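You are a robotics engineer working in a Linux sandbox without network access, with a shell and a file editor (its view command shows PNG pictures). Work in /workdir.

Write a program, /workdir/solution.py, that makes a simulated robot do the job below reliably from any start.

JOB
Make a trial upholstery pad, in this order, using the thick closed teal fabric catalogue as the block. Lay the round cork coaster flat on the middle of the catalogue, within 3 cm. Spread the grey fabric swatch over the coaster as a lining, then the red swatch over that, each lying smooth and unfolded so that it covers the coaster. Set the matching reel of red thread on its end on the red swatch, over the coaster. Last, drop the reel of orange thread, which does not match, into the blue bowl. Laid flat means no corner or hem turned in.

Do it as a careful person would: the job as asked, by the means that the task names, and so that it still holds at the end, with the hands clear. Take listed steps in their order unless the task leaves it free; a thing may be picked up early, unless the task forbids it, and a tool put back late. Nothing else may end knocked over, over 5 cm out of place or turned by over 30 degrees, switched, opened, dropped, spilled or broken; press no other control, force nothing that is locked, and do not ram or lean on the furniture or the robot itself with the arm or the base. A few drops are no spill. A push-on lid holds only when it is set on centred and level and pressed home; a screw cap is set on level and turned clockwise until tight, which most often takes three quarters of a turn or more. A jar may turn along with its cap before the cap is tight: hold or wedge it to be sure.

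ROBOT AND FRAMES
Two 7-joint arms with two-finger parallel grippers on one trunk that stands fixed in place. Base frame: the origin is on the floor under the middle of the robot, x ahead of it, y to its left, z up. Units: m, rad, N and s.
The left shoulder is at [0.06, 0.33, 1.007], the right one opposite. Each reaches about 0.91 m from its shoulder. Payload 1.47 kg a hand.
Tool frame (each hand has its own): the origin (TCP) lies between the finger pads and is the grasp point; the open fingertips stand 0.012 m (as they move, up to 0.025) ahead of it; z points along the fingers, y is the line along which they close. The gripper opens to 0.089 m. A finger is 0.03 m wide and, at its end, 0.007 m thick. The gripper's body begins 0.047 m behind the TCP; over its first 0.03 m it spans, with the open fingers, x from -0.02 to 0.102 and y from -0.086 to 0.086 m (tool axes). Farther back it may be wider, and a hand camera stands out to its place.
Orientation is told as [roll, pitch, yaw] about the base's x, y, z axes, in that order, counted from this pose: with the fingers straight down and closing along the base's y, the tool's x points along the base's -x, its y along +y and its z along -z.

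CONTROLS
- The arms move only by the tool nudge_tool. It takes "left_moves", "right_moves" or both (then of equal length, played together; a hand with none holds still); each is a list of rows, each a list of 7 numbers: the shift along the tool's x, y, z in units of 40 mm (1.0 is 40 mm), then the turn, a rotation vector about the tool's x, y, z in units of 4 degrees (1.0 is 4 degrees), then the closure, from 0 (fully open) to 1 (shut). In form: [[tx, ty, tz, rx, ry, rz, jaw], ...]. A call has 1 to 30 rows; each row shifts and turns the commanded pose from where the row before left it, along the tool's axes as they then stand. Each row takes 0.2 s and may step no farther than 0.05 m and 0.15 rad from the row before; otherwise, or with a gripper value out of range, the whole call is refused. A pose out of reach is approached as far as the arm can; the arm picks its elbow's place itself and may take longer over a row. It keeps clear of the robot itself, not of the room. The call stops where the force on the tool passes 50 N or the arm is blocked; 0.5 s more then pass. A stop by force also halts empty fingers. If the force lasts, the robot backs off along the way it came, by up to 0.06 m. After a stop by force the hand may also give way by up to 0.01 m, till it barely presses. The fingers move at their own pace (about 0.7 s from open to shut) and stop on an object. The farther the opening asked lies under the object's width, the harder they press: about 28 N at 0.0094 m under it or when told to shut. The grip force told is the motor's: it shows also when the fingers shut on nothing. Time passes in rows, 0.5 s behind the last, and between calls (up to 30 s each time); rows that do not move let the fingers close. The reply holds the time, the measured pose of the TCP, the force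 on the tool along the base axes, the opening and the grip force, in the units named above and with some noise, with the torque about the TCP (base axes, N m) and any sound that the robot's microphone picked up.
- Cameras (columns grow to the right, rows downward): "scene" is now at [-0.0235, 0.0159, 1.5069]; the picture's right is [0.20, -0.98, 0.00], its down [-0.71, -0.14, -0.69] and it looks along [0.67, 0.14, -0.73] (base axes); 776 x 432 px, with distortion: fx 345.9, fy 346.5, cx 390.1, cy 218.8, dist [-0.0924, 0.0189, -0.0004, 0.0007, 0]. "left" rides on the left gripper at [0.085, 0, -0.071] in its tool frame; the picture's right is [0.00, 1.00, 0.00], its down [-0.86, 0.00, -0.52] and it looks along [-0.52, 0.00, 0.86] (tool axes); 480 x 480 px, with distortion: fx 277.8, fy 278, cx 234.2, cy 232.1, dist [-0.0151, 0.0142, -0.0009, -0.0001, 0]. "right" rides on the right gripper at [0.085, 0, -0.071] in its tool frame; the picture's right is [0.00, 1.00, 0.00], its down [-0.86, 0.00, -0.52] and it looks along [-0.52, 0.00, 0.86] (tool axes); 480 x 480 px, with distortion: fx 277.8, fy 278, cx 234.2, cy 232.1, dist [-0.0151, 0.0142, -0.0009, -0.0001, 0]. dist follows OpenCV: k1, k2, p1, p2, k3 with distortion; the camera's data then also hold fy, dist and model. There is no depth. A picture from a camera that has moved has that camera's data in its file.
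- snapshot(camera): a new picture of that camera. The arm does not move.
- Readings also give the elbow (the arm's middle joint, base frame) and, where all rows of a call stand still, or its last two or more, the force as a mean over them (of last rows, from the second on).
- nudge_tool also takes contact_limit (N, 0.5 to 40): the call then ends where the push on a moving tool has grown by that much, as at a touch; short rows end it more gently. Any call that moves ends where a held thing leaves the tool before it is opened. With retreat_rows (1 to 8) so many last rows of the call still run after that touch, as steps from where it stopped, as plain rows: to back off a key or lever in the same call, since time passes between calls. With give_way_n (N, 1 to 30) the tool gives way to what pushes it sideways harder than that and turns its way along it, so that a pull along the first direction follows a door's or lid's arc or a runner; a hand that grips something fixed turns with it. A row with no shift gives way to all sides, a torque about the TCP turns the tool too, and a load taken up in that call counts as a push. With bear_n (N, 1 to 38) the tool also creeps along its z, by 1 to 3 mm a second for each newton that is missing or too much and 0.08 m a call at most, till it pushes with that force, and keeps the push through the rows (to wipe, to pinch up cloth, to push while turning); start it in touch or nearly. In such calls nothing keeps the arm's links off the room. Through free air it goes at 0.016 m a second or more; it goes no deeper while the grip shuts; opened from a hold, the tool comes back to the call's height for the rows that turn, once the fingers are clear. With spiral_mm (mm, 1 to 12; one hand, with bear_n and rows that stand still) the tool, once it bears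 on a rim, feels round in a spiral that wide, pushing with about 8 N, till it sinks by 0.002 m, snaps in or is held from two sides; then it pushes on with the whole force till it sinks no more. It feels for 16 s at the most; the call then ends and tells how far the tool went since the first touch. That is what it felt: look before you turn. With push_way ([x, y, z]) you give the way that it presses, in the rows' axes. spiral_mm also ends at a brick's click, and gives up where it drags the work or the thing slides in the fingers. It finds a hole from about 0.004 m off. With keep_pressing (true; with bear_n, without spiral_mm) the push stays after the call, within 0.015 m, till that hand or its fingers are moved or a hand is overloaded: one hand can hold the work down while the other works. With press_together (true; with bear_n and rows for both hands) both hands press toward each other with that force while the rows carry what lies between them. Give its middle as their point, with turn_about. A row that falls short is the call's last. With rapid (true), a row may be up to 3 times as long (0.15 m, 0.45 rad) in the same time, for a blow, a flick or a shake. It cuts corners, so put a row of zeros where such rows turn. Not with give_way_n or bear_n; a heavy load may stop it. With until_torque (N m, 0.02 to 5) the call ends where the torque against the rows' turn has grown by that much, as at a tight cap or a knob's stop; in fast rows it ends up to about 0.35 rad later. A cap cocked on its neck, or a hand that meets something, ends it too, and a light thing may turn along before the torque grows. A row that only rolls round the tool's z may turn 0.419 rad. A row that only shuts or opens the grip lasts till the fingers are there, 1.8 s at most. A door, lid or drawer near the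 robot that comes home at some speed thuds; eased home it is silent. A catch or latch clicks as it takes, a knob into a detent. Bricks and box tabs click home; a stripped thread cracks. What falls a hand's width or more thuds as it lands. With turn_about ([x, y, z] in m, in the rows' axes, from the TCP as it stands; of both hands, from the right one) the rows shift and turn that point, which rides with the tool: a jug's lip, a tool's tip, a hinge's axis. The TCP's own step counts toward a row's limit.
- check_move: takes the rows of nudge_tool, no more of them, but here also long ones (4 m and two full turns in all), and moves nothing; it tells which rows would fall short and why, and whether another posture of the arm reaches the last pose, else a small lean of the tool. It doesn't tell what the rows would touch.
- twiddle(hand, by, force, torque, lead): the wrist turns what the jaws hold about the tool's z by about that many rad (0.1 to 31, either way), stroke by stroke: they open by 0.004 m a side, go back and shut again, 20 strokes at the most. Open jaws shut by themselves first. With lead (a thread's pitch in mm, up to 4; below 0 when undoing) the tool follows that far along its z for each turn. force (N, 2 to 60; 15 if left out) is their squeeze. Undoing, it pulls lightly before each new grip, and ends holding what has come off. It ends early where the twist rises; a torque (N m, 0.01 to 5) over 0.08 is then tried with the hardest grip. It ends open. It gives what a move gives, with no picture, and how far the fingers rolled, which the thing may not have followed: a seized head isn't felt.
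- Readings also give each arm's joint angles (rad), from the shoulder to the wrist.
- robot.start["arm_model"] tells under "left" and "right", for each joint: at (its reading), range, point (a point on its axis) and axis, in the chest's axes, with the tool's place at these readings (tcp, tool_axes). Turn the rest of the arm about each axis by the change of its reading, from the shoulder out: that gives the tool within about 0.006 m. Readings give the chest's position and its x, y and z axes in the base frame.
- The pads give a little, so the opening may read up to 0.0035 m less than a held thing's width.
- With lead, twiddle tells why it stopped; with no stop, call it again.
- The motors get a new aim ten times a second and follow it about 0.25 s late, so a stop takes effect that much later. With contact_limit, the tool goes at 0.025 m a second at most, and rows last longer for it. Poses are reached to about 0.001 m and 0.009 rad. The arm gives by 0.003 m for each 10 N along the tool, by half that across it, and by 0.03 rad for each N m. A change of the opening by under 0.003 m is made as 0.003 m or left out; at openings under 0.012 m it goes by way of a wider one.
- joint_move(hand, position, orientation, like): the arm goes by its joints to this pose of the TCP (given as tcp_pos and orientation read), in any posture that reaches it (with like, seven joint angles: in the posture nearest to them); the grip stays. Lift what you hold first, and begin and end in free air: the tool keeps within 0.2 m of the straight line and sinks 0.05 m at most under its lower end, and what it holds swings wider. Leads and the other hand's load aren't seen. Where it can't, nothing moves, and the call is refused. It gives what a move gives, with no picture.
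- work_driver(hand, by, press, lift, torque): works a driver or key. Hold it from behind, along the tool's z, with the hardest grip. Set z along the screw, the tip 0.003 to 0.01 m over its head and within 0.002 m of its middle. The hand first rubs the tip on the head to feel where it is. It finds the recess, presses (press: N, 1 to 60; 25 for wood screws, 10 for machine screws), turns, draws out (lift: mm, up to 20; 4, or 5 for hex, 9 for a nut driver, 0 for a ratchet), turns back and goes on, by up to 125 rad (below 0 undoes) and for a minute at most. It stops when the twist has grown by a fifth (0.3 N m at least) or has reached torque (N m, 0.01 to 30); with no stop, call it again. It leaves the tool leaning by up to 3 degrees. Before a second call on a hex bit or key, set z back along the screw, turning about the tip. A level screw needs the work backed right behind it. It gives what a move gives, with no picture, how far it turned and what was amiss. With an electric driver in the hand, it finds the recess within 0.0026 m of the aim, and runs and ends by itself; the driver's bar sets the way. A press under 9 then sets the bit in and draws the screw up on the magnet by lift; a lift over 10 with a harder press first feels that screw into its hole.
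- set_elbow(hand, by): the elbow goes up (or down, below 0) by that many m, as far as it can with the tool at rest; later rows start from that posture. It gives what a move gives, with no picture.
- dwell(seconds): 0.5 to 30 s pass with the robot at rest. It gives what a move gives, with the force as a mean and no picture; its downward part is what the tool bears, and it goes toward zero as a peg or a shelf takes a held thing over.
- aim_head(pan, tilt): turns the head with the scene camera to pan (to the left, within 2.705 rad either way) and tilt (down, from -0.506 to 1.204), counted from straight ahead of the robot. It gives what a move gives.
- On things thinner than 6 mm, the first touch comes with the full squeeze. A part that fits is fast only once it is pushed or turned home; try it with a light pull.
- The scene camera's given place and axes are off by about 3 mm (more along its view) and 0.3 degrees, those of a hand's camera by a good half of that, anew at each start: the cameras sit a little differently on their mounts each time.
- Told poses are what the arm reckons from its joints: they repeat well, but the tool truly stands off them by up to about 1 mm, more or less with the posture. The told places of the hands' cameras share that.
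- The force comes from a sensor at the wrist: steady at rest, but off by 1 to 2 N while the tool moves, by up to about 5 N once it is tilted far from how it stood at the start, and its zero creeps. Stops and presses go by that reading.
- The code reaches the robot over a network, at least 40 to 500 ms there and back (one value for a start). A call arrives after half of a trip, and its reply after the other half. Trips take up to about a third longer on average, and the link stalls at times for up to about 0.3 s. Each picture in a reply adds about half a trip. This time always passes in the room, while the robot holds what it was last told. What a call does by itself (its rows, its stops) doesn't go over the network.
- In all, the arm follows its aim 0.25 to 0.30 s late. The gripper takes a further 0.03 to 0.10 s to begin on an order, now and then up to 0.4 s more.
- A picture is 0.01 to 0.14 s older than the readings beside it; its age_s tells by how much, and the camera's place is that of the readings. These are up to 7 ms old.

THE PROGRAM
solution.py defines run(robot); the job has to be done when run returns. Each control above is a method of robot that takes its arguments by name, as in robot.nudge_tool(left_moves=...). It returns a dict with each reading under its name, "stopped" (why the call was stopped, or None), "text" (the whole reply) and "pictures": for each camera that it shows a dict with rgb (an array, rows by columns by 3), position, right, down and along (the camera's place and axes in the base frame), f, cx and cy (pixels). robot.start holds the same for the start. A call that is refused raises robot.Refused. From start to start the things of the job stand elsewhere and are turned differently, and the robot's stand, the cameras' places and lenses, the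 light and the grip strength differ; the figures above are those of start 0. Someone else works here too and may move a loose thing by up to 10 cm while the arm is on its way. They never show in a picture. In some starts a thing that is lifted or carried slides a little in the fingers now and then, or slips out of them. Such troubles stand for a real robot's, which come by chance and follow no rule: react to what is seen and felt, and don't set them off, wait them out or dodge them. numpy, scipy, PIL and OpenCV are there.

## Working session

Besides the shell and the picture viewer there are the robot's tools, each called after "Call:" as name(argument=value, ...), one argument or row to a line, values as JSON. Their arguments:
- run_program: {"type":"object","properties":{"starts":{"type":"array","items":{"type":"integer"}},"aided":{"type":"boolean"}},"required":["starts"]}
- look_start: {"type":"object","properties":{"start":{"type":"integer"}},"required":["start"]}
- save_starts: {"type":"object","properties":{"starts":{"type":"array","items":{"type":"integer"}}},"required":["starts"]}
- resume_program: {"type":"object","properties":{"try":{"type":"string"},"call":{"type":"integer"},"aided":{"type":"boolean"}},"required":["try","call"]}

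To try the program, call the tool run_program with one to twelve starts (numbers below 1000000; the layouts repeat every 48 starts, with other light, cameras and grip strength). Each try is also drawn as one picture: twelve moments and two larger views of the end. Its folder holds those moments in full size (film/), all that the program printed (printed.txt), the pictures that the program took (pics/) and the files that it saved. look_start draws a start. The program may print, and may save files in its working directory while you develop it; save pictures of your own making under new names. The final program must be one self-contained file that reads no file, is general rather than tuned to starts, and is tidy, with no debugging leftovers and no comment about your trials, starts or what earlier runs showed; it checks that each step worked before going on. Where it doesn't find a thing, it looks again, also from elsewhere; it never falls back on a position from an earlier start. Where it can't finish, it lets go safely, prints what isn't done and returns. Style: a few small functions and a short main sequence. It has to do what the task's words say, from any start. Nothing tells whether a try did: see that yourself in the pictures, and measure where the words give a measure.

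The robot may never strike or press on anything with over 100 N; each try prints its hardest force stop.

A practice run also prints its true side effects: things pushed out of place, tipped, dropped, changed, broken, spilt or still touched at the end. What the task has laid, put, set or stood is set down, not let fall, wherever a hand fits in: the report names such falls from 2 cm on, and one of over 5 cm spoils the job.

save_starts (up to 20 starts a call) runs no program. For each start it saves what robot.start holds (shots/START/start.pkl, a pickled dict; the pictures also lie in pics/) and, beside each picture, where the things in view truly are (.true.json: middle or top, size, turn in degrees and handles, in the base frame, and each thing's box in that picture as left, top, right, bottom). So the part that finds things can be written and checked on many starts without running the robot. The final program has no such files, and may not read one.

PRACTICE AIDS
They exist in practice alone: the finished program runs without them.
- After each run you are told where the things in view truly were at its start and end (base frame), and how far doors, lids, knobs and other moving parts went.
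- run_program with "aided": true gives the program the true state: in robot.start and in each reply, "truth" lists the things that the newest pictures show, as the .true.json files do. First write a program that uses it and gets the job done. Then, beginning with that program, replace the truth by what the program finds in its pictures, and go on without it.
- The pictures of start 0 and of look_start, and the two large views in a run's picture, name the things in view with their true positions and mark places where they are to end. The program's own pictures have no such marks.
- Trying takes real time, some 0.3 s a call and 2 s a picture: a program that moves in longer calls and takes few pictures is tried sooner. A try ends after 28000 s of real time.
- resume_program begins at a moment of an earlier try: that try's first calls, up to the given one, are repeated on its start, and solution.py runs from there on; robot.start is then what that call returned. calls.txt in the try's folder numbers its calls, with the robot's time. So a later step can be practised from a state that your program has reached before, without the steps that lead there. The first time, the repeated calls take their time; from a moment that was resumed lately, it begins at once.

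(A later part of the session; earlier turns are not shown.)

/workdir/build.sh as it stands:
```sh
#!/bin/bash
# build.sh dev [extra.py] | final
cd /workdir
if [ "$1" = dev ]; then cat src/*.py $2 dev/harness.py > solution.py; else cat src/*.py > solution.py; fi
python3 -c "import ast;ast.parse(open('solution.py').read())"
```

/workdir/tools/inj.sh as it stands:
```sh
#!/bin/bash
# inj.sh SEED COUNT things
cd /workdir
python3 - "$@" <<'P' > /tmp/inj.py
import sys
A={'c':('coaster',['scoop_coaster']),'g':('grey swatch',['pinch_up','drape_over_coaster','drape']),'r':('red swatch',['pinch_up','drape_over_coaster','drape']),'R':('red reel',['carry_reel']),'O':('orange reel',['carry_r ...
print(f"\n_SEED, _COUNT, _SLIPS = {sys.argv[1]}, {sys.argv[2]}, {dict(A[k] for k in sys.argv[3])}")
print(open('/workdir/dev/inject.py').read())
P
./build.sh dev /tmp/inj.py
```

```bash
cd /workdir && cat src/a_base.py src/b_arm.py src/c_see.py
```

```text
"""Make a trial upholstery pad: coaster, grey swatch, red swatch and red reel on the
catalogue, then the orange reel into the bowl."""
from collections import namedtuple
from contextlib import suppress
from itertools import product

import cv2
import numpy as np
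from scipy.spatial.transform import Rotation

TABLE = 0.75                        # height of the table top
BOOK_H = 0.028
BOOK = (0.22, 0.173)
COASTER_R, COASTER_H = 0.05, 0.006
SWATCH = 0.13
REEL_R, REEL_H = 0.014, 0.043
BOWL_R, BOWL_H = 0.065, 0.085

OPEN = 0.0888                       # widest opening of the jaws
CAMERA = np.array([0.085, 0.0, -0.071])
UP = np.array([0.0, 0.0, 1.0])
FINGERS_DOWN = np.diag([-1.0, 1.0, -1.0])
rad = np.radians
norm = np.linalg.norm
AZIMUTHS = rad(np.arange(-180, 180, 15))
QUARTERS = rad([0, 90, 180, 270])


class Setback(Exception):
    """A move went wrong; the step can be taken up again."""


class Trouble(Exception):
    """A step cannot be finished."""


# ---------------------------------------------------------------- geometry

def heading(angle):
    return np.array([np.cos(angle), np.sin(angle), 0.0])


def bearing(vector):
    return np.arctan2(vector[1], vector[0])


def wrap(angle, period=2 * np.pi):
    return (angle + period / 2) % period - period / 2


def at_height(point, z):
    return np.array([point[0], point[1], z])


def gap(a, b):
    """Horizontal distance."""
    return norm(np.subtract(a, b)[..., :2], axis=-1)


def aim(azimuth, lean=0.0, spin=0.0):
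    """Tool axes with the fingers leaning towards azimuth; without spin the camera is on that side."""
    return Rotation.from_euler("ZYZ", [azimuth, -lean, np.pi + spin]).as_matrix() @ FINGERS_DOWN


def attitude(axes):
    """The azimuth and the lean of tool axes without spin."""
    return bearing(axes[:, 1]) + np.pi / 2, np.arctan2(axes[2, 0], -axes[2, 2])


def tip_ahead(width):
    """How far the fingertips stand ahead of the TCP at this opening."""
    return np.interp(width, [0, 0.02, 0.04, 0.06, 0.08, OPEN], [0.0244, 0.0254, 0.0243, 0.0214, 0.0158, 0.0124])


def tips_at(point, axes, width):
    """The pose that puts the lowest edge of the fingertips at point."""
    low_side = -0.015 if axes[2, 0] > 0.02 else 0.0
    return point - axes @ [low_side, 0, tip_ahead(width)], axes


# ---------------------------------------------------------------- the arms

class Arm:
    """One arm, moved by poses (position, axes[, opening]) in the base frame."""

    def __init__(self, robot, side):
        self.robot, self.side = robot, side
        self.sign = 1 if side == "left" else -1
        self.shoulder = np.array([0.06, 0.33 * self.sign, 1.007])
        self.read(robot.start)
        self.pos, self.axes, self.opening = self.true_pos, self.true_axes, self.width

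    def read(self, reply):
        self.true_pos = np.array(reply[self.side + "_tcp_pos"])
        self.true_axes = Rotation.from_euler("xyz", reply[self.side + "_orientation"]).as_matrix() @ FINGERS_DOWN
        self.width = reply[self.side + "_width"]
        self.torque = np.array(reply[self.side + "_ft_torque"])
        self.elbow_roll = reply[self.side + "_joint angles"][2]

    def outward(self, point):
        return bearing(point - self.shoulder)

    def twist(self, pos, axes):
        """How far the hand is turned away from pointing outward."""
        return wrap(attitude(axes)[0] - self.outward(pos))

    def sweep(self, start, end):
        """Poses from start to end that keep the jaws level and never turn the hand towards the shoulder."""
        first, last = [[*pos, self.twist(pos, axes), attitude(axes)[1]] for pos, axes in (start, end)]
        return [(row[:3], aim(self.outward(row[:3]) + row[3], row[4])) for row in np.linspace(first, last, 5)]

    def slack(self, pos, axes, *_):
        """How far (m) a pose lies inside the arm's comfortable range."""
        wrist = pos - 0.247 * axes[:, 2] - self.shoulder
        along = wrist @ axes[:, 2]
        stretch = np.hypot(along, norm(wrist - along * axes[:, 2]) - 0.076)
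        return min(0.64 - stretch, norm(wrist[:2]) - 0.22)

    def rows(self, poses, step):
        """The nudge rows that lead through the poses, each with the pose at its end."""
        pos, axes, opening = self.pos, self.axes, self.opening
        for goal, goal_axes, *rest in poses:
            turn = Rotation.from_matrix(axes.T @ goal_axes).as_rotvec()
            count = int(max(norm(goal - pos) / step, norm(turn) / min(0.13, 5 * step))) + 1
            shift, widen = (goal - pos) / count, ((rest[0] if rest else opening) - opening) / count
            for _ in range(count):
                opening += widen
                row = [*(axes.T @ shift / 0.04), *np.degrees(turn / count / 4), np.clip(1 - opening / OPEN, 0, 1)]
                pos, axes = pos + shift, axes @ Rotation.from_rotvec(turn / count).as_matrix()
                yield [float(x) for x in row], (pos, axes, opening)

    def move(self, *poses, step=0.04, **options):
        """Go straight through the poses, at step metres a row. Returns whether a contact_limit ended it."""
        plan = list(self.rows(poses, step))
        for first in range(0, len(plan), 30):
            rows, ends = zip(*plan[first:first + 30])
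            reply = self.robot.nudge_tool(**{self.side + "_moves": list(rows)}, **options)
            self.read(reply)
            self.pos, self.axes, self.opening = ends[-1]
            if reply["stopped"] or norm(self.pos - self.true_pos) > 0.003:
                self.pos = self.true_pos
            if Rotation.from_matrix(self.axes.T @ self.true_axes).magnitude() > 0.02:
                self.axes = self.true_axes
            if reply["stopped"] and "contact_limit" in options and "left the tool" not in reply["text"]:
                return True
            if reply["stopped"]:
                raise Setback(reply["stopped"])
        return False

    def shift(self, vector, **options):
        return self.move((self.pos + vector, self.axes), **options)

    def grip(self, opening):
        return self.move((self.pos, self.axes, opening))

    def bear_down(self, force, *poses):
        """Build up a downward push, then keep it while going through the poses."""
        self.move(*[(self.pos, self.axes)] * 6, *poses, step=0.008, bear_n=force, push_way=(-self.axes[2]).tolist())
        self.pos = self.true_pos

    def holds(self, thickness):
        """Whether the shut fingers have something of about this thickness between them."""
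        return self.opening < thickness and 0.4 * thickness < self.width < 1.3 * thickness + 0.006

    def touch_down(self, depth, force=2.0):
        """Sink gently by depth at most. Returns whether something was touched."""
        return self.shift(-depth * UP, step=0.003, contact_limit=force)

    def press_evenly(self, depth, force):
        """Touch down and push, rolling the hand until both fingertips bear alike."""
        idle, way = self.torque, heading(attitude(self.axes)[0])
        if not self.touch_down(depth):
            raise Setback("the fingers found nothing to press on")
        for _ in range(5):
            self.bear_down(force)
            tipping = (self.torque - idle) @ way
            if abs(tipping) < 0.006 * force:
                break
            self.move((self.pos, Rotation.from_rotvec(0.1 * tipping * way).as_matrix() @ self.axes))

    def let_go(self):
        """Open a little, rise clear and open wide."""
        self.move((self.pos, self.axes, self.width + 0.009), (self.pos, self.axes, self.width + 0.023))
        self.move((self.pos + 0.05 * UP, self.axes), (self.pos + 0.12 * UP, self.axes, OPEN), step=0.02)

    def swing(self, pos, axes):
        """Go by the joints, through free air, into the natural posture for a pose."""
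        camera_side = wrap(bearing(axes[:, 0]) - self.outward(pos))
        like = [-self.sign * self.outward(pos), 0.2, 0.0, 2.0, 0.0, 1.0, self.sign * camera_side]
        angles = Rotation.from_matrix(axes @ FINGERS_DOWN).as_euler("xyz")
        self.read(self.robot.joint_move(hand=self.side, position=pos.tolist(), orientation=angles.tolist(),
                                        like=[float(x) for x in like]))
        arrived = norm(pos - self.true_pos) < 0.005
        self.pos, self.axes = (pos, axes) if arrived else (self.true_pos, self.true_axes)

    def view_pose(self, target, height):
        """A pose whose camera has the target in the part of its picture above the fingers."""
        azimuth = self.outward(target)
        lean = np.interp(gap(target, self.shoulder), [0.4, 0.85], rad([12, 40]))
        axes = aim(azimuth, lean)
        eye = target + height * (UP - heading(azimuth) * np.tan(lean - rad(14)))
        return eye - axes @ CAMERA, axes

    def raised(self, azimuth):
        """A pose high above the table and near the shoulder."""
        return at_height(self.shoulder + 0.38 * heading(azimuth), 1.08), aim(azimuth, rad(10))

    def swing_round(self, azimuth):
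        """Go to a raised pose, in arcs that are short enough for the joints to find a way."""
        start = self.outward(self.pos)
        for way in np.linspace(start, azimuth, int(abs(azimuth - start) / rad(100)) + 2)[1:]:
            self.swing(*self.raised(way))

    def rise(self):
        """Get up into free air, from where the arm can be swung."""
        if abs(self.axes[2, 1]) > 0.5:
            self.move((at_height(self.pos, max(self.pos[2], 0.98)), self.axes))
        elif self.pos[2] < 1.05 or gap(self.pos, self.shoulder) > 0.55:
            self.move(self.raised(self.outward(self.pos)))

    def view(self, unseen=0.0):
        reply = self.robot.snapshot(camera=self.side)
        return View(reply["pictures"][self.side], self.width, unseen)



# ---------------------------------------------------------------- seeing

# Log colour ratios (red/green, blue/green) relative to the table's wood, and their tolerances.
TINTS = {
    "wood": [(0.01, -0.03), (0.14, 0.09)],
    "cork": [(0.08, -0.10), (0.14, 0.13)],
    "teal": [(-0.50, 0.29), (0.19, 0.14)],
    "grey": [(-0.16, 0.29), (0.11, 0.10)],
    "white": [(-0.14, 0.23), (0.12, 0.11)],
    "red": [(0.64, -0.04), (0.24, 0.20)],
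    "crimson": [(0.95, 0.07), (0.30, 0.25)],
    "thread": [(1.10, 0.10), (0.26, 0.25)],
    "orange": [(0.50, -0.58), (0.22, 0.25)],
    "warm": [(0.25, -0.30), (0.40, 0.35)],
    "blue": [(-0.40, 0.50), (0.20, 0.10)],
}

# A patch of one colour at some height; outline gives the signed distance from its border.
Patch = namedtuple("Patch", "colour height outline band")
Thing = namedtuple("Thing", "name size height patches turns least_score toppled", defaults=[None])
Sighting = namedtuple("Sighting", "at turn score")


def disc(radius):
    return lambda x, y: np.hypot(x, y) - radius


def rectangle(length, width):
    return lambda x, y: np.maximum(abs(x) - length / 2, abs(y) - width / 2)


def corner(x, y):
    """The near left corner of the table, whose left edge runs along x."""
    return np.where(np.hypot(x, y) < 0.2, np.maximum(-x, y), np.inf)


SQUARE = rectangle(SWATCH, SWATCH)
WHITE_END = Patch("white", REEL_H, disc(REEL_R), 0.01)
HOLE = Patch("spot", REEL_H, disc(0.003), 0.008)
THREAD = rectangle(0.033, 0.025)
TABLE_CORNER = Thing("table corner", 0.4, 0, [Patch("wood", 0, corner, 0.02)], 80, 0.5)
CATALOGUE = Thing("catalogue", 0.22, BOOK_H, [Patch("teal", BOOK_H - 0.004, rectangle(*BOOK), 0.02)], 180, 0.45)
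COASTER = Thing("coaster", 0.1, COASTER_H, [Patch("cork", COASTER_H, disc(COASTER_R), 0.025)], 0, 0.6)
GREY = Thing("grey swatch", SWATCH, 0.002, [Patch("grey", 0.002, SQUARE, 0.02)], 90, 0.7)
RED = Thing("red swatch", SWATCH, 0.002, [Patch("red", 0.002, SQUARE, 0.02)], 90, 0.45)
BOWL = Thing("bowl", 0.13, BOWL_H, [Patch("blue", BOWL_H, disc(BOWL_R), 0.03)], 0, 0.45)
RED_REEL = Thing("red reel", 0.03, REEL_H, [WHITE_END, Patch("crimson", 0.01, disc(REEL_R), 0.012)], 0, 0.2,
                 Thing("red reel", 0.05, 2 * REEL_R, [Patch("thread", REEL_R, THREAD, 0.012)], 180, 0.42))
ORANGE_REEL = Thing("orange reel", 0.03, REEL_H, [Patch("orange", 0.01, disc(REEL_R), 0.012)], 0, 0.35,
                    Thing("orange reel", 0.05, 2 * REEL_R, [Patch("orange", REEL_R, THREAD, 0.012)], 180, 0.6))
RED_END = Thing("red reel", 0.03, REEL_H, [WHITE_END, HOLE], 0, 0.5)
ORANGE_END = Thing("orange reel", 0.01, REEL_H, [HOLE], 0, 0.65)


def blur(image, sigma):
    return cv2.GaussianBlur(image, (0, 0), sigma)


class View:
    """A picture in which things are found by laying their outlines over its colours.

    What the picture does not show counts as fitting by the share unseen."""

    def __init__(self, picture, opening=None, unseen=0.0):
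        self.camera, self.unseen = picture, unseen
        level = np.log(picture["rgb"].astype(np.float32) + 8)
        smooth = blur(level, 0.7)
        colour = np.dstack([smooth[..., ::2] - smooth[..., 1:2], smooth[..., 1]])
        colour -= self.wood(colour.reshape(-1, 3)[::7])
        self.tint, self.light = colour[..., :2], colour[..., 2]
        self.grain = (level[..., 1] - blur(level[..., 1], 2)) * np.exp(np.minimum(self.light + 0.3, 0))
        self.clear = np.ones_like(self.light) if opening is None else self.past_fingers(opening)

    def past_fingers(self, opening):
        """The pixels of a hand's camera that the hand itself does not hide."""
        row, column = np.indices(self.light.shape)
        aside = abs(column - self.camera["cx"])
        outer = 1300 * opening + np.interp(row, [250, 330, 380, 410], [28, 60, 125, 210])
        hidden = (row > 250) & (aside > 1080 * opening - 2) & (aside < outer) | (row > 420)
        return np.float32(~hidden)

    @staticmethod
    def wood(colours):
        """The colour of the table in this light: that of the yellower ones among the warm pixels."""
        usual = np.array([0.18, -0.3, 5.1])
        warm = colours[(abs(colours - usual) < [0.16, 0.18, 0.8]).all(axis=1)]
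        if len(warm) < 500:
            return usual
        return np.median(warm[abs(warm[:, 1] - np.percentile(warm[:, 1], 20)) < 0.08], axis=0)

    def layer(self, colour):
        """How well each pixel fits a colour, from 0 to 1."""
        if colour == "spot":
            return np.clip((cv2.morphologyEx(self.light, cv2.MORPH_BLACKHAT, np.ones((15, 15))) - 0.15) / 0.4, 0, 1)
        tint = blur(self.tint, 1.2) if colour == "cork" else self.tint
        middle, tolerance = TINTS[colour]
        fit = np.clip(2.5 - 1.5 * norm((tint - middle) / tolerance, axis=2), 0, 1)
        if colour == "cork":
            speckle = np.sqrt(abs(cv2.cornerMinEigenVal(self.grain, 5, ksize=1)))
            fit *= np.clip((speckle - 1.3 * np.percentile(speckle, 25) - 0.006) / 0.01, 0, 1)
        darkest = {"grey": -0.8, "white": -0.5}.get(colour, -2.5)
        return (fit * np.clip((self.light - darkest) / 0.2, 0, 1)).astype(np.float32)

    def pixels(self, points):
        cam = self.camera
        rays = (points - cam["position"]) @ np.array([cam["right"], cam["down"], cam["along"]]).T
        x, y = np.moveaxis(rays[..., :2] / np.maximum(rays[..., 2:], 1e-3), -1, 0)
        k1, k2, p1, p2, k3 = cam["dist"]
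        r2 = np.minimum(x * x + y * y, 3.0)
        k = 1 + r2 * (k1 + r2 * (k2 + r2 * k3))
        u = cam["f"] * (x * k + 2 * p1 * x * y + p2 * (r2 + 2 * x * x)) + cam["cx"]
        v = cam["fy"] * (y * k + p1 * (r2 + 2 * y * y) + 2 * p2 * x * y) + cam["cy"]
        return np.dstack([u, v]).clip(-9, 9999).astype(np.float32)

    def plan(self, layer, middle, reach, cell):
        """Seen from above, on the level through middle: where a colour is, and where it is not."""
        both = (np.dstack([layer, 1 - layer]) - self.unseen) * self.clear[..., None]
        x, y = grid(reach, cell)
        pixels = self.pixels(middle + np.dstack([x, y, 0 * x]))
        return cv2.split(cv2.remap(both, pixels, None, cv2.INTER_LINEAR) + self.unseen)

    def share(self, colour, middle, radius):
        """How much of a level disc shows a colour."""
        plan, _ = self.plan(self.layer(colour), middle, radius, 0.001)
        return plan[np.hypot(*grid(radius, 0.001)) < radius].mean()

    def match(self, thing, near, reach, turns, cell):
        """The best fit of a thing that stands on the level of near, within reach of it."""
        x, y = grid(reach, cell)
        scores = np.ones((len(turns), *x.shape)) * (np.hypot(x, y) <= reach)
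        for patch in thing.patches:
            size = 0.65 * thing.size + patch.band
            u, v = grid(size, cell)
            plans = self.plan(self.layer(patch.colour), near + patch.height * UP, x.max() + u.max(), cell)
            for score, turn in zip(scores, turns):
                distance = patch.outline(u * np.cos(turn) + v * np.sin(turn), v * np.cos(turn) - u * np.sin(turn))
                for plan, side in zip(plans, (-1, 1)):
                    band = np.clip(side * distance / cell + 0.5, 0, 1) * (abs(distance) < patch.band)
                    cover = cv2.matchTemplate(plan, (band / band.sum()).astype(np.float32), cv2.TM_CCORR)
                    score *= cover
        k, i, j = np.unravel_index(scores.argmax(), scores.shape)
        return Sighting(near + [x[i, j], y[i, j], 0], turns[k], scores[k, i, j])

    def find(self, thing, near, reach, facing=0.0):
        """A sighting of the thing within reach of near, or None."""
        turns = facing + rad(np.arange(-thing.turns / 2, thing.turns / 2 + 1, 5))
        rough = self.match(thing, near, reach, turns, 0.005 if thing.size > 0.1 else 0.002)
        turns = rough.turn + rad(np.arange(-4, 5) if thing.turns else [0])
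        fine = self.match(thing, rough.at, 0.01, turns, 0.00125)
        return fine if fine.score >= thing.least_score else None


def grid(reach, cell):
    steps = np.arange(-round(reach / cell), round(reach / cell) + 1) * cell
    return np.meshgrid(steps, steps, indexing="ij")
```

```bash
cd /workdir && cat src/d_bench.py src/e_coaster.py src/g_reels.py src/h_main.py
```

```text
# ---------------------------------------------------------------- keeping track of the table

def outline_of_hand(opening):
    """Points on the fingers, their linkage, the camera and the wrist, in the tool's frame."""
    half = opening / 2
    parts = [((-0.015, 0.015), half + 0.007, tip_ahead(opening)), ((-0.015, 0.015), half + 0.015, -0.01),
             ((-0.02, 0.02), half + 0.05, -0.045), ((-0.02, 0.102), 0.03, -0.047),
             ((-0.06, -0.04), 0.04, -0.075), ((-0.06, 0.05), 0.04, -0.125), ((-0.13, 0.05), 0.05, -0.25)]
    return np.array([[x, y * k, z] for xs, y, z in parts for x in np.linspace(*xs, 5) for k in (-1, -0.5, 0.5, 1)])


class Bench:
    """The two arms at the table, and where each thing was last seen."""

    def __init__(self, robot):
        self.robot = robot
        self.arms = self.left, self.right = Arm(robot, "left"), Arm(robot, "right")
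        self.ahead = robot.start["head pan, tilt"][0]
        self.seen, self.first_seen = {}, {}
        self.latest_view = None
        self.parked = set()
        self.misses = []
        self.coaster_offset = np.zeros(3)

    def park(self, arm):
        if arm not in self.parked:
            arm.rise()
            arm.swing_round(self.ahead + arm.sign * rad(70))
            self.parked.add(arm)

    def bring(self, arm, target):
        """Have this arm alone over the table."""
        self.park(self.right if arm is self.left else self.left)
        if arm in self.parked or abs(arm.elbow_roll) > 0.6 or abs(arm.axes[2, 1]) > 0.5:
            if arm not in self.parked:
                arm.rise()
            arm.swing_round(arm.outward(target))
            self.parked.discard(arm)

    def nearest_arm(self, point):
        return min(self.arms, key=lambda arm: gap(point, arm.shoulder))

    def outside(self, thing, points):
        """How far points lie outside a thing's outline, seen from above."""
        at, turn, _ = self.seen[thing.name]
        along, across = (points - at) @ heading(turn), (points - at) @ heading(turn + np.pi / 2)
        return thing.patches[0].outline(along, across)

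    def over(self, thing, point, margin=0.0):
        return thing.name in self.seen and self.outside(thing, point) < margin

    def ground(self, point):
        """The place on the table or the catalogue that lies under a point."""
        return at_height(point, TABLE + BOOK_H * self.over(CATALOGUE, point))

    def footing(self, point):
        """The same, but on top of the finished pad where that is in the way."""
        return self.ground(point) + (COASTER_H + 0.002) * UP * self.over(COASTER, point, 0.012)

    def clearance(self, points, ignore=()):
        """The least distance of the points from the things that stand on the table."""
        things = [t for t in (CATALOGUE, BOWL, RED_REEL, ORANGE_REEL) if t.name in self.seen and t not in ignore]
        return min((np.maximum(self.outside(t, points), points[:, 2] - self.seen[t.name].at[2] - t.height).min()
                    for t in things), default=1.0)

    def merit(self, arm, poses, opening, ignore=()):
        """Zero for poses that are well in range, natural and clear of everything; less otherwise."""
        points = np.vstack([pos + outline_of_hand(opening) @ axes.T for pos, axes in poses])
        twist = max(abs(arm.twist(*pose)) for pose in poses)
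        slack = min(arm.slack(*pose) for pose in poses)
        return (min(slack - 0.03, 0) + 4 * min(slack, 0) + 3 * min(self.clearance(points, ignore) - 0.015, 0)
                - 0.005 * twist - 0.1 * max(twist - rad(100), 0))

    def note(self, view, thing, near, reach):
        """Find a thing in a view, on whatever it rests, and remember it."""
        reel = thing.name.endswith("reel")
        found = view.find(thing._replace(least_score=thing.least_score / 2), near, reach, self.ahead)
        if found:
            rest = self.footing(found.at) if reel else self.ground(found.at)
            found = view.find(thing, found.at if thing in (CATALOGUE, BOWL) else rest, 0.04, self.ahead)
        if found and 0.2 < gap(found.at, self.nearest_arm(found.at).shoulder) < (0.86 if reel else 0.95):
            self.seen[thing.name] = found
            return found
        return thing.toppled and self.note(view, thing.toppled, near, reach)

    def expect(self, thing, place):
        """Remember where to look for a thing that has been handled."""
        self.seen[thing.name] = Sighting(self.ground(place), self.ahead, 0.0)

    def view(self, arm, target, height):
        self.bring(arm, target)
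        arm.move(arm.view_pose(target, height))
        self.latest_view = arm.view()
        return self.latest_view

    def survey(self, things):
        """Look over the whole table with the head. Returns the things that were not found."""
        for arm in self.arms:
            self.park(arm)
        self.robot.aim_head(pan=self.ahead, tilt=0.85)
        view = View(self.robot.snapshot(camera="scene")["pictures"]["scene"])
        middle = at_height(0.6 * heading(self.ahead), TABLE)
        return [thing for thing in things if not self.note(view, thing, middle, 0.7)]

    def scan(self, things):
        """Look for things with the hands' cameras, place by place. Returns those still missing."""
        for across, along in (0.3, 0.55), (0.2, 0.75), (0.0, 0.5), (-0.1, 0.75), (-0.3, 0.5), (-0.5, 0.6):
            if things:
                spot = at_height(along * heading(self.ahead) + across * heading(self.ahead + np.pi / 2), TABLE)
                view = self.view(self.nearest_arm(spot), spot, 0.42)
                things = [thing for thing in things if not self.note(view, thing, spot, 0.4)]
        return things

    def search(self, thing):
        if self.survey([thing]) and self.scan([thing]):
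            raise Trouble(f"the {thing.name} is not to be found within reach")

    def where(self, thing):
        if thing.name not in self.seen:
            self.search(thing)
        return self.seen[thing.name].at

    def locate(self, thing, arm):
        """A fresh sighting from right above the thing. If the head is misled twice, the hands' cameras search."""
        for attempt in range(6):
            last = self.where(thing)
            found = self.note(self.view(arm, last, 0.21 + thing.height + thing.size / 2), thing, last, 0.2)
            if found and gap(found.at, last) < 0.04:
                self.first_seen.setdefault(thing.name, found)
                return found
            if not found:
                del self.seen[thing.name]
                if attempt % 2:
                    self.scan([thing])
        raise Trouble(f"the {thing.name} cannot be made out")

    def glance(self, thing, arm):
        """Look past the fingers from close by. Returns how far the thing has been moved since it was last seen."""
        last = self.seen[thing.name]
        half_hidden = thing._replace(turns=min(thing.turns, 60), least_score=min(thing.least_score, 0.5))
        found = arm.view(unseen=0.5).find(half_hidden, last.at, 0.13, last.turn)
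        if not found or gap(found.at, last.at) < 0.015:
            return np.zeros(3)
        self.seen[thing.name] = found
        return found.at - last.at

    def pad(self, arm):
        """The middle of the coaster's top, once it lies on the catalogue."""
        self.expect(COASTER, self.locate(CATALOGUE, arm).at + self.coaster_offset)
        return self.where(COASTER) + COASTER_H * UP

    def free_hands(self, thing):
        """After a setback: set down whatever is still held, rise clear and note where the thing was left."""
        for arm in set(self.arms) - self.parked:
            self.expect(thing, arm.pos)
            with suppress(Setback):
                if arm.opening < 0.001 < arm.width:
                    arm.touch_down(arm.pos[2] - TABLE)
            with suppress(Setback):
                arm.let_go()


# ---------------------------------------------------------------- the coaster

PUSH_OPENING = 0.06
SCOOP_SLOPE = rad(38)


def find_table_corner(bench, arm):
    """The table's near left corner, from a wide look that a closer one bears out."""
    ahead, left = heading(bench.ahead), heading(bench.ahead + np.pi / 2)
    on_table = np.array([at_height(bench.locate(COASTER, arm).at, TABLE), bench.where(CATALOGUE)])
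    for aside in (0.12, 0.25, 0.0, 0.4):
        spot = on_table[0] - 0.1 * ahead + aside * left
        wide = bench.view(arm, spot, 0.42).find(TABLE_CORNER, spot, 0.3, bench.ahead)
        if wide and ((on_table - wide.at) @ heading(wide.turn + np.pi / 2) < 0).all():
            inside = wide.at + 0.1 * heading(wide.turn) - 0.05 * heading(wide.turn + np.pi / 2)
            close = bench.view(arm, inside, 0.3).find(TABLE_CORNER, wide.at, 0.1, bench.ahead)
            if close and close.score > 0.65 and gap(close.at, wide.at) < 0.03:
                return close
    raise Trouble("the table's edge cannot be made out")


def push_poses(arm, start, end):
    """Where the hand begins and ends to slide the coaster, cradled between the open fingertips."""
    way = heading(bearing(end - start))
    axes = aim(arm.outward(start) + wrap(bearing(way) - arm.outward(start), np.pi))
    behind = np.sqrt(COASTER_R ** 2 - PUSH_OPENING ** 2 / 4) + 0.015
    return [tips_at(place - behind * way + 0.0025 * UP, axes, PUSH_OPENING) for place in (start - 0.01 * way, end)]


def push_coaster(arm, start, end):
    """Come up to the coaster's rim, see that it still lies there, and slide it along."""
    (first, axes), (last, _) = push_poses(arm, start, end)
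    way = heading(bearing(end - start))
    arm.move((first + 0.07 * UP, axes, PUSH_OPENING), (first + 0.04 * UP, axes))
    if arm.move((first, axes), step=0.005, contact_limit=4):
        raise Setback("the fingers came down on something")
    arm.shift(0.01 * way, step=0.008)
    view = arm.view()
    by_fingertips = [start + COASTER_H * UP - 0.028 * way + aside * axes[:, 1] for aside in (-0.02, 0.02)]
    if min(view.share("cork", spot, 0.008) for spot in by_fingertips) < 0.5:
        raise Setback("the coaster has been moved")
    arm.move((last, axes), step=0.008)
    arm.shift(-0.005 * way)
    arm.shift(0.1 * UP)


def drag_coaster(arm, start, way):
    """Draw the coaster some way along by fingertips on its top, where there is no room behind it."""
    pos, axes = tips_at(at_height(start - 0.01 * way, TABLE + BOOK_H + 0.015), aim(arm.outward(start)), 0.02)
    arm.move((pos + 0.04 * UP, axes, 0.02), (pos, axes))
    if arm.touch_down(BOOK_H + 0.012):
        arm.bear_down(7.0, (arm.pos + 0.075 * way, axes))
    arm.shift(0.1 * UP)


def slide_towards_edge(bench, arm, start, edge):
    """Push the coaster out over the left edge, or else get it clear of what is in the way. Returns its new place."""
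    ahead, left = heading(edge.turn), heading(edge.turn + np.pi / 2)
    spots = [edge.at + along * ahead - 0.02 * left for along in np.arange(0.06, 0.2, 0.01)]

    def merit(end):
        squeeze = min(bench.clearance(np.linspace(start, end, 12)) - COASTER_R - 0.003, 0)
        return 10 * squeeze + bench.merit(arm, push_poses(arm, start, end), PUSH_OPENING) - 0.1 * gap(end, spots[2])

    end = max(spots, key=merit)
    if merit(end) > -0.04:
        push_coaster(arm, start, end)
    else:
        end = max((start + 0.03 * heading(angle) for angle in AZIMUTHS),
                  key=lambda place: bench.clearance(place[None]) - 0.7 * gap(place, spots[2]))
        drag_coaster(arm, start, heading(bearing(end - start)))
    return end


def scoop_pose(centre, azimuth, tilt, opening, drop=0.0):
    """The pose in which the lower finger bears the rim of a coaster that is tilted about its far edge."""
    way = heading(azimuth)
    rim = centre + COASTER_R * way + 2 * COASTER_R * (np.sin(tilt) * UP - np.cos(tilt) * way) - drop * UP
    axes = aim(azimuth, np.pi / 2 - SCOOP_SLOPE, np.pi / 2)
    upper_side = axes[:, 1] * np.sign(axes[2, 1])
    return rim + upper_side * opening / 2 - axes[:, 2] * (tip_ahead(opening) - 0.02), axes, opening


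def scoop_coaster(arm, centre, azimuth):
    """Get a finger under the overhanging rim, tilt the coaster up and shut on it."""
    under, axes, opening = scoop_pose(centre, azimuth, 0, 0.05, drop=0.006)
    outside = under - 0.045 * heading(azimuth)
    arm.swing(outside + 0.12 * UP, axes)
    arm.move((outside, axes, opening), step=0.02)
    arm.move((under, axes), step=0.005, contact_limit=4)
    arm.move(*[scoop_pose(centre, azimuth, tilt, opening) for tilt in np.linspace(0, SCOOP_SLOPE, 5)], step=0.006)
    arm.move(*[scoop_pose(centre, azimuth, SCOOP_SLOPE, width) for width in np.linspace(opening, COASTER_H, 9)[1:]])
    arm.grip(0)
    return arm.holds(COASTER_H)


def set_coaster_down(arm, centre, azimuth):
    """Rest the far edge, open, lower the near rim on the lower finger and draw it out."""
    arm.move(scoop_pose(centre, azimuth, SCOOP_SLOPE, COASTER_H, drop=-0.001)[:2], step=0.004, contact_limit=2)
    arm.move(*[scoop_pose(centre, azimuth, SCOOP_SLOPE, width) for width in np.linspace(0.015, 0.055, 5)],
             *[scoop_pose(centre, azimuth, tilt, 0.055) for tilt in rad([30, 24, 18, 13])], step=0.006)
    arm.shift(-0.03 * heading(azimuth), step=0.004)


def carry_coaster(bench, arm, centre, edge):
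    inward = edge.turn - np.pi / 2
    if scoop_coaster(arm, centre, inward + rad(10)):
        azimuth = inward + rad(35)
        goal = bench.ground(bench.where(CATALOGUE)) - 0.006 * heading(azimuth)
        lifted = arm.pos + (BOOK_H + 0.015) * UP + 0.04 * heading(inward)
        arm.move((lifted, arm.axes), scoop_pose(goal, azimuth, SCOOP_SLOPE, COASTER_H, drop=-0.015)[:2], step=0.015)
        moved = bench.glance(CATALOGUE, arm)
        arm.shift(moved, step=0.015)
        set_coaster_down(arm, goal + moved, azimuth)
        bench.expect(COASTER, goal + moved)
    else:
        arm.move((arm.pos - 0.04 * heading(inward), arm.axes, 0.05), step=0.01)
    arm.shift(0.14 * UP)
    arm.grip(OPEN)


def lay_coaster(bench, coaster):
    """Slide the coaster out over the table's edge, where it can be gripped, and lay it on the catalogue."""
    arm = bench.left
    book = bench.locate(CATALOGUE, arm).at
    if TABLE_CORNER.name not in bench.seen:
        bench.seen[TABLE_CORNER.name] = find_table_corner(bench, arm)
    edge = bench.seen[TABLE_CORNER.name]
    place = bench.locate(coaster, arm).at
    if gap(place, book) < 0.015:
        bench.coaster_offset = at_height(place - book, 0)
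        return True
    if (edge.at - place) @ heading(edge.turn + np.pi / 2) < 0.026:
        carry_coaster(bench, arm, place, edge)
    elif place[2] > TABLE:
        push_coaster(arm, place, bench.ground(book))
        bench.expect(coaster, book)
    else:
        bench.expect(coaster, slide_towards_edge(bench, arm, place, edge))
    return False


# ---------------------------------------------------------------- the reels

REEL_OPENING = 0.048
REEL_GRIP = 0.036                   # height of the grasp point over a reel's foot

# A way to take a reel. span lies between the jaws; the reel is to be set down on foot, with top
# pointing up and the hand at one of the twists.
Grip = namedtuple("Grip", "point axes span opening foot top twists", defaults=[UP, AZIMUTHS])


def ease(bench, arm, reel, pos, axes, opening=REEL_OPENING):
    """The merit of a pose at a reel; the hand should keep away from the tall things in the swatches' row."""
    hand = pos + outline_of_hand(opening) @ axes.T
    beyond = ((hand - bench.first_seen[RED.name].at) @ heading(bench.ahead)).max() + 0.1
    return bench.merit(arm, [(pos, axes), (pos + 0.08 * UP, axes)], opening, [reel]) - 0.4 * max(beyond, 0)


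def best_axes(bench, arm, reel, foot, lean, twists=AZIMUTHS):
    """The easiest way to have the hand at a standing reel, and its merit."""
    options = [aim(arm.outward(foot) + twist, lean) for twist in twists]
    merits = [ease(bench, arm, reel, foot + REEL_GRIP * UP, axes) for axes in options]
    return options[np.argmax(merits)], max(merits)


def choose_reel_grip(bench, reel, goal):
    """The arm and the hand's axes that suit both taking a standing reel and bringing it to the goal."""
    plans = []
    for arm, (rank, lean) in product(bench.arms, enumerate(rad([40, 30, 15]))):
        take, easy = best_axes(bench, arm, reel, bench.where(reel), lean)
        easy += best_axes(bench, arm, reel, goal, lean)[1]
        plans.append((easy - 0.01 * rank - 0.03 * gap(bench.where(reel), arm.shoulder), arm, take))
    return max(plans, key=lambda plan: plan[0])[1:]


def grasp(arm, grip):
    """Come down over a reel and shut on it. Returns the grip as made."""
    arm.move((grip.point + 0.04 * UP, grip.axes, grip.opening))
    if arm.move((grip.point, grip.axes), step=0.005, contact_limit=3):
        arm.shift(0.003 * UP)
    if arm.pos[2] < grip.point[2] + 0.015:
        arm.grip(grip.span + 0.004)
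        arm.grip(0)
    if not arm.holds(grip.span):
        raise Setback("the reel was missed")
    return grip._replace(point=arm.pos)


def upper_end(bench, arm, reel, lying):
    """Look at the near or the far end of a toppled reel. Returns the direction of the end that has the hole."""
    azimuth = arm.outward(lying.at) + wrap(lying.turn - arm.outward(lying.at), np.pi)
    looks = []
    for end, lean in (-heading(azimuth), rad(35)), (heading(azimuth), rad(20)):
        axes = aim(azimuth, lean)
        looks.append((end, lying.at + 0.14 * end + 0.22 * UP - axes @ CAMERA, axes))
    end, *pose = max(looks, key=lambda look: ease(bench, arm, reel, *look[1:]))
    arm.move(*arm.sweep((arm.pos + 0.03 * UP, arm.axes), pose))
    view = arm.view()
    hole, _ = view.plan(view.layer("spot"), lying.at + REEL_R * UP + REEL_H / 2 * end, 0.004, 0.001)
    return end if hole.max() > 0.5 else -end


def lying_grips(lying, top):
    """Ways to take a toppled reel that is to be stood up with top upward, if that is given.

    From far aslant, a quarter turn of the hand does that. From above, by its ends or by one flange,
    the hand needs less room, but the reel stays lying; it is then laid across the arm's way."""
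    def pose(way, lean, ahead):
        return lying.at + 0.027 * UP + ahead * heading(way), aim(way, rad(lean))

    from_above = [(0, 0.009), (0, -0.009), (25, 0.003), (25, -0.014), (50, -0.004)]
    for quarter, (lean, ahead) in product(range(4), from_above):
        span, twists = (REEL_H, [0.0]) if quarter % 2 else (2 * REEL_R, rad([-80, 80]))
        yield Grip(*pose(lying.turn + QUARTERS[quarter], lean, ahead), span, span + 0.014, lying.at, UP,
                   AZIMUTHS if top is None else twists)
    if top is not None:
        for aslant in pose(bearing(-top), 55, -0.012), pose(bearing(top), -30, 0.01):
            yield Grip(*aslant, 2 * REEL_R, 2 * REEL_R + 0.014, lying.at + REEL_R * UP - REEL_H / 2 * top, top)


def take_toppled_reel(bench, arm, reel, lying):
    """Use the grip that has the most room, best one that stands the reel up, but a different one after a miss."""
    def kind(grip):
        return grip.span, grip.top[2], *np.sign(grip.axes[:, 2].round(1))

    def merit(grip):
        detour = grip.top[2] * (0.12 if bench.over(COASTER, lying.at, -0.03) else 0.035)
        missed = 0.04 * bench.misses.count(kind(grip))
        return ease(bench, arm, reel, grip.point, grip.axes, grip.opening) - detour - missed

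    grip = max(lying_grips(lying, upper_end(bench, arm, reel, lying) if reel is RED_REEL else None), key=merit)
    bench.misses.append(kind(grip))
    arm.move(*arm.sweep((arm.pos + 0.02 * UP, arm.axes), (grip.point + 0.11 * UP, grip.axes)))
    grip = grasp(arm, grip)
    bench.misses.clear()
    return grip


def take_upturned_reel(bench, arm, reel, foot):
    """Take a reel that stands on its plain end; the red one so that a quarter turn lays it on its side."""
    axes, _ = best_axes(bench, arm, reel, foot, rad(55))
    back = -heading(attitude(axes)[0])
    grip = Grip(foot + REEL_GRIP * UP + 0.012 * back, axes, 2 * REEL_R, REEL_OPENING + 0.01, foot)
    if reel is RED_REEL:
        grip = grip._replace(foot=foot + REEL_H / 2 * UP - REEL_R * back, top=back)
    bench.bring(arm, foot)
    arm.move(*arm.sweep((arm.pos, arm.axes), (grip.point + 0.14 * UP, axes)))
    return grasp(arm, grip)


def take_reel(bench, arm, reel, end, axes):
    """Grip a reel, aiming by the end with the hole. Returns the grip, or None if it is not where it was."""
    foot = bench.footing(bench.where(reel))
    bench.bring(arm, foot)
    hover = foot + (REEL_GRIP + 0.06) * UP - 0.04 * axes[:, 2]
    arm.move((at_height(hover, 0.95) - 0.03 * axes[:, 2], axes, REEL_OPENING), (hover, axes))
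    view = arm.view()
    del bench.seen[reel.name]
    lying = bench.note(view, reel.toppled, foot, 0.1)
    standing = view.find(end, foot, 0.035) or lying and view.find(end, lying.at, 0.02)
    if lying and not (standing and standing.score > lying.score):
        return take_toppled_reel(bench, arm, reel, lying)
    if standing:
        bench.seen[reel.name] = standing
    if standing and gap(standing.at, foot) < 0.045:
        return grasp(arm, Grip(standing.at + REEL_GRIP * UP, axes, 2 * REEL_R, REEL_OPENING, standing.at))
    if gap(bench.where(reel), foot) < 0.012:
        return take_upturned_reel(bench, arm, reel, bench.where(reel))
    return None


def carry_reel(bench, arm, reel, goal, grip):
    """Bring the reel's foot to just above the goal, over the things on the way."""
    foot, top = grip.axes.T @ (grip.foot - grip.point), grip.axes.T @ grip.top
    for twists in grip.twists, AZIMUTHS:
        axes, _ = best_axes(bench, arm, reel, goal, np.arctan2(top[0], -top[2]), twists)
        end = goal - axes @ foot
        if arm.slack(end, axes) > 0:
            break
    outline = np.vstack([outline_of_hand(arm.width), foot])
    for height in max(end[2], arm.pos[2]) + np.arange(0.018, 0.15, 0.02):
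        way = arm.sweep((at_height(arm.pos, height), arm.axes), (at_height(end, height), axes))
        points = [pos + outline @ turned.T for _, (pos, turned, _) in arm.rows(way, 0.04) if pos[2] > height - 1e-6]
        if bench.clearance(np.vstack(points), [reel]) > 0.015:
            break
    arm.move(*way, (end + 0.018 * UP, axes), step=0.015)


def stand_reel(bench, reel):
    """Stand the red reel on the pad."""
    arm, axes = choose_reel_grip(bench, reel, bench.footing(bench.where(COASTER)))
    goal = bench.footing(bench.pad(arm))
    standing = bench.latest_view.find(RED_END, goal, 0.02)
    if standing:
        bench.seen[reel.name] = standing
        return True
    grip = take_reel(bench, arm, reel, RED_END, axes)
    if grip:
        carry_reel(bench, arm, reel, goal, grip)
        moved = bench.glance(CATALOGUE, arm)
        arm.shift(moved, step=0.015)
        arm.touch_down(0.035)
        bench.expect(reel, goal + moved)
        arm.let_go()
    return False


def in_bowl(view, bowl):
    """Whether something of the warm colours of the orange reel shows through the bowl's mouth."""
    return view.share("warm", bowl + BOWL_H * UP, BOWL_R - 0.012) > 0.022


def drop_reel(bench, reel):
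    """Lower the orange reel into the bowl's mouth and let it go."""
    arm, axes = choose_reel_grip(bench, reel, bench.where(BOWL) + BOWL_H * UP)
    bowl = bench.locate(BOWL, arm).at
    if in_bowl(bench.latest_view, bowl):
        return True
    grip = take_reel(bench, arm, reel, ORANGE_END, axes)
    if grip:
        carry_reel(bench, arm, reel, bowl + BOWL_H * UP, grip)
        arm.shift(bench.glance(BOWL, arm), step=0.015)
        arm.touch_down(arm.pos[2] - (TABLE + BOWL_H - 0.055 + arm.width + 0.035 * arm.axes[2, 0]))
        bench.expect(reel, arm.pos)
        arm.let_go()
    return False


# ---------------------------------------------------------------- the job

# Each step looks first and returns True if it sees its work done; else it does one round of work.
STEPS = [("lay the coaster on the catalogue", lay_coaster, COASTER),
         ("spread the grey swatch", spread, GREY),
         ("spread the red swatch", spread, RED),
         ("stand the red reel on the pad", stand_reel, RED_REEL),
         ("drop the orange reel into the bowl", drop_reel, ORANGE_REEL)]


def persist(bench, step, thing):
    for _ in range(16):
        try:
            if step(bench, thing):
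                return
        except (Setback, bench.robot.Refused):
            bench.free_hands(thing)
    raise Trouble(f"the {thing.name} does not come to its place")


def run(robot):
    bench, to_do = Bench(robot), list(STEPS)
    try:
        bench.scan(bench.survey([CATALOGUE, COASTER, GREY, RED, RED_REEL, ORANGE_REEL, BOWL]))
        while to_do:
            persist(bench, *to_do[0][1:])
            del to_do[0]
    except (Trouble, Setback, robot.Refused) as trouble:
        print(f"Stopped: {trouble}. Not done: {'; '.join(name for name, *_ in to_do)}.")
    for arm in bench.arms:
        with suppress(Setback, robot.Refused):
            bench.park(arm)
```

```bash
cd /workdir && cat src/f_cloth.py
```

```text
# ---------------------------------------------------------------- the swatches

PINCH_OPENING = 0.027
PINCH_OFFSET = 0.04                 # from the swatch's middle towards one hem
PINCH_LEAN = rad(35)
PINCH_FORCE = 8.0
SPRING_BACK = 0.006                 # the opening pleat pushes the swatch back by this much
# The fingertips' way when draping: along the pull from the goal's middle, and above it.
DRAPE = [(-0.065, 0.15), (-0.065, 0.12), (-0.045, 0.095), (-0.0125, 0.0735),
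         (0.014, 0.047), (0.03, 0.023), (0.037, 0.006)]

# A hand at the hem that lies along way from the middle, leaning to one side of that way.
Pinch = namedtuple("Pinch", "arm side middle way")


def pinch_pose(pinch, along=PINCH_OFFSET, above=0.0):
    axes = aim(pinch.way - pinch.side * np.pi / 2, PINCH_LEAN)
    return tips_at(pinch.middle + along * heading(pinch.way) + above * UP, axes, 0.0)


def find_hem(view, thing, near, way):
    """Where a swatch's middle would be, told only by the hem that lies along way from it."""
    half = thing.patches[0]._replace(outline=lambda x, y: np.where(x > 0.015, SQUARE(x, y), np.inf))
    return view.find(thing._replace(patches=[half], least_score=0.5), near, 0.05, way)


def lies_open(view, thing, swatch):
    """Whether a swatch has its full width and reaches into all four corners of its square."""
    x, y = grid(0.1, 0.001)
    colour, _ = view.plan(view.layer(thing.patches[0].colour), swatch.at + 0.002 * UP, 0.1, 0.001)
    along = np.array([x * np.cos(way) + y * np.sin(way) for way in swatch.turn + QUARTERS])
    cloth = along[:, blur(colour * (along.max(axis=0) < SWATCH / 2), 2) > 0.45]
    return all((cloth[k] + cloth[k - 1] > SWATCH - 0.02).any() and np.ptp(cloth[k]) > SWATCH - 0.009 for k in range(4))


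def ease_of_taking(bench, pinch):
    on_book = [CATALOGUE] if pinch.middle[2] > TABLE else []
    return bench.merit(pinch.arm, [pinch_pose(pinch), pinch_pose(pinch, 0.0, 0.15)], PINCH_OPENING, on_book)


def choose_pinches(bench, arms, thing, hems, goal):
    """How to take a swatch by one of its hems, and how to lay it square with the catalogue."""
    def taking(pinch):
        spot = pinch.middle + PINCH_OFFSET * heading(pinch.way)
        on_an_edge = abs(bench.outside(CATALOGUE, spot)) < 0.025
        on_both = thing is GREY and bench.over(RED, spot, 0.02)
        return ease_of_taking(bench, pinch) - on_an_edge - on_both

    def laying(pinch):
        poses = [pinch_pose(pinch, *DRAPE[i]) for i in (1, -1)]
        return bench.merit(pinch.arm, poses, PINCH_OPENING, [CATALOGUE])

    plans = []
    for arm, side, hem in product(arms, (1, -1), hems):
        take = Pinch(arm, side, hem.at, hem.turn)
        lay = max((Pinch(arm, side, goal, way) for way in bench.seen[CATALOGUE.name].turn + QUARTERS), key=laying)
        plans.append((taking(take) + laying(lay) + 0.3 * hem.score, take, lay))
    return max(plans, key=lambda plan: plan[0])[1:]


def reach_for_hem(pinch):
    arm, clear = pinch.arm, TABLE + BOOK_H + 0.018 - pinch.middle[2]
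    arm.move((*pinch_pose(pinch, above=clear + 0.05), PINCH_OPENING), pinch_pose(pinch, above=clear))
    arm.press_evenly(clear + 0.012, PINCH_FORCE)


def pinch_up(pinch):
    """Pinch a pleat and lift until the swatch hangs free."""
    arm = pinch.arm
    arm.bear_down(PINCH_FORCE, *[(arm.pos, arm.axes, 0.0)] * 4)
    if arm.width < 0.0014:
        raise Setback("too little cloth was pinched")
    arm.move(pinch_pose(pinch, -0.01, 0.15), step=0.02)


def drape(pinch):
    """Land the free hem first and draw the swatch out over the pinch's middle."""
    pinch.arm.move(pinch_pose(pinch, *DRAPE[0]), step=0.02)
    pinch.arm.move(*[pinch_pose(pinch, *point) for point in DRAPE[1:]], step=0.01)


def drape_over_coaster(bench, thing, pinch):
    """Drape, and peel the swatch off again as long as it lies askew. Returns whether it lies well."""
    arm = pinch.arm
    arm.move(pinch_pose(pinch, *DRAPE[0]), step=0.02)
    correction = bench.glance(CATALOGUE, arm)
    goal = bench.ground(pinch.middle + correction) + SPRING_BACK * heading(pinch.way)
    for tolerance in 0.005, 0.006, 0.008, 0.011:
        pinch = pinch._replace(middle=pinch.middle + correction)
        drape(pinch)
        lying = find_hem(arm.view(unseen=0.5), thing._replace(turns=30), goal, pinch.way + np.pi)
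        if lying and lying.score > 0.56 and gap(lying.at, goal) < tolerance:
            return True
        arm.move(*[pinch_pose(pinch, *point) for point in DRAPE[::-1]], step=0.015)
        if not lying:
            break
        correction = goal - lying.at
    return False


def release_and_pat(arm):
    """Let the pleat go and press it flat."""
    place = arm.pos
    arm.move(*[(place, arm.axes, opening) for opening in (0.013, 0.02, 0.03, 0.04)])
    arm.shift(0.03 * UP, step=0.02)
    arm.grip(0)
    arm.move((place + 0.009 * UP, arm.axes))
    arm.touch_down(0.03, force=4.0)
    arm.move((arm.pos + 0.02 * UP, arm.axes), (arm.pos + 0.1 * UP, arm.axes, OPEN))


def four_hems(swatch):
    return [swatch._replace(turn=swatch.turn + quarter) for quarter in QUARTERS]


def true_hems(view, thing, swatch):
    """The hems of a swatch that is not flat, without the one opposite the clearest, which may be a fold."""
    hems = [find_hem(view, thing, hem.at, hem.turn) or hem._replace(score=0.0) for hem in four_hems(swatch)]
    clearest = np.argmax([hem.score for hem in hems])
    return [hems[clearest - k] for k in (0, 1, 3)]


def layer_below(thing):
    """The step that comes before spreading this swatch, and what it lays."""
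    return (lay_coaster, COASTER) if thing is GREY else (spread, GREY)


def choose_jutting_pinch(bench, arm, thing, swatch):
    """A pinch that has both fingertips on the swatch where it juts out over the layer below."""
    view, cell = bench.latest_view, 0.002
    x, y = grid(0.11, cell)
    points = swatch.at + np.dstack([x, y, 0 * x])
    cloth = blur(view.plan(view.layer(thing.patches[0].colour), swatch.at, 0.11, cell)[0], 1) > 0.5
    cloth &= bench.outside(thing, points) < 0
    beyond_book = bench.outside(CATALOGUE, points)
    room = np.min([cell * cv2.distanceTransform(np.uint8(cloth), cv2.DIST_L2, 3),
                   bench.outside(layer_below(thing)[1], points), np.maximum(-beyond_book, beyond_book - 0.025)], axis=0)
    plans = []
    for azimuth in AZIMUTHS:
        finger = np.round((PINCH_OPENING / 2 + 0.003) / cell * heading(azimuth + np.pi / 2)[:2]).astype(int)
        fit = np.min([np.roll(room, k * finger, (0, 1)) for k in (-1, 0, 1)], axis=0)
        spot = bench.ground(points.reshape(-1, 3)[fit.argmax()])
        way = bearing(spot - swatch.at)
        pinch = Pinch(arm, wrap(way - azimuth) / (np.pi / 2), spot - PINCH_OFFSET * heading(way), way)
        plans.append((5 * min(fit.max(), 0.015) + ease_of_taking(bench, pinch), pinch))
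    return max(plans, key=lambda plan: plan[0])[1]


def put_back(bench, thing, pinch):
    """Lay the held swatch in its old place, and see that the layer below has stayed."""
    pinch = pinch._replace(middle=bench.first_seen[thing.name].at)
    drape(pinch)
    release_and_pat(pinch.arm)
    bench.expect(thing, pinch.middle)
    persist(bench, *layer_below(thing))


def spread(bench, thing):
    """Lay a swatch flat over the coaster. One that lies badly there goes back to its old place first."""
    bench.where(thing)
    arm = choose_pinches(bench, bench.arms, thing, four_hems(bench.seen[thing.name]), bench.where(COASTER))[0].arm
    goal = bench.pad(arm)
    handled = thing.name in bench.first_seen
    swatch = bench.locate(thing._replace(least_score=0.3) if handled else thing, arm)
    flat = lies_open(bench.latest_view, thing, swatch)
    centred = bench.over(thing, goal, 0.001 - COASTER_R)
    if flat and centred and bench.latest_view.share("cork", goal, COASTER_R) < 0.02:
        return True
    if bench.over(layer_below(thing)[1], swatch.at, SWATCH / 2):
        take, lay = choose_jutting_pinch(bench, arm, thing, swatch), None
        reach_for_hem(take)
    else:
        level = flat and abs(bench.outside(CATALOGUE, swatch.at)) > 0.06
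        hems = four_hems(swatch) if level else true_hems(bench.latest_view, thing, swatch)
        take, lay = choose_pinches(bench, [arm], thing, hems, goal)
        reach_for_hem(take)
        if level and bench.glance(thing, arm).any():
            raise Setback(f"the {thing.name} has been moved")
    pinch_up(take)
    if lay and drape_over_coaster(bench, thing, lay):
        release_and_pat(arm)
        bench.expect(thing, goal)
    else:
        put_back(bench, thing, take)
    return False
```

```bash
cd /workdir && cat dev/inject.py && tools/inj.sh 77 1 O && wc -l solution.py
```

```text
# dev only: let things slip at chosen moments, to practise the recoveries
def _experiment(robot):
    rng = np.random.default_rng(int(abs(robot.start['left_tcp_pos'][0]) * 1e4 + abs(robot.start['right_tcp_pos'][1]) * 1e6) + _SEED)
    left = {}
    for thing, phases in _SLIPS.items():
        for i in rng.choice(len(phases), _COUNT): left.setdefault((thing, phases[i]), []).append(1)
    nudge = robot.nudge_tool
    class R:
        start = robot.start; Refused = robot.Refused
        def __getattr__(s, n): return getattr(robot, n)
        def nudge_tool(s, **kw):
            key = 'left_moves' if 'left_moves' in kw else 'right_moves'; rows = kw[key]
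            ph = (_state.get('step'), _state.get('phase'))
            if left.get(ph) and len(kw) == 1 and len(rows) > 6 and all(r[6] > 0.999 for r in rows):
                left[ph].pop()
                k = int(rng.integers(2, min(len(rows) - 2, 27)))
                w = {'coaster': 0.03, 'grey swatch': 0.014, 'red swatch': 0.014}.get(ph[0], 0.036)
                rows = [list(r) for r in rows[:k + 3]]
                for r in rows[-3:]: r[6] = 1 - w / OPEN
                nudge(**{key: rows})
                r = dict(nudge(**{key: [[0] * 6 + [1 - w / OPEN]] + [[0] * 6 + [1.0]]}))
                r['stopped'] = r['text'] = 'the held thing left the tool'
                _log('!!!! injected slip', ph, k)
                return r
            return nudge(**kw)
    _run(R())
1206 solution.py
```

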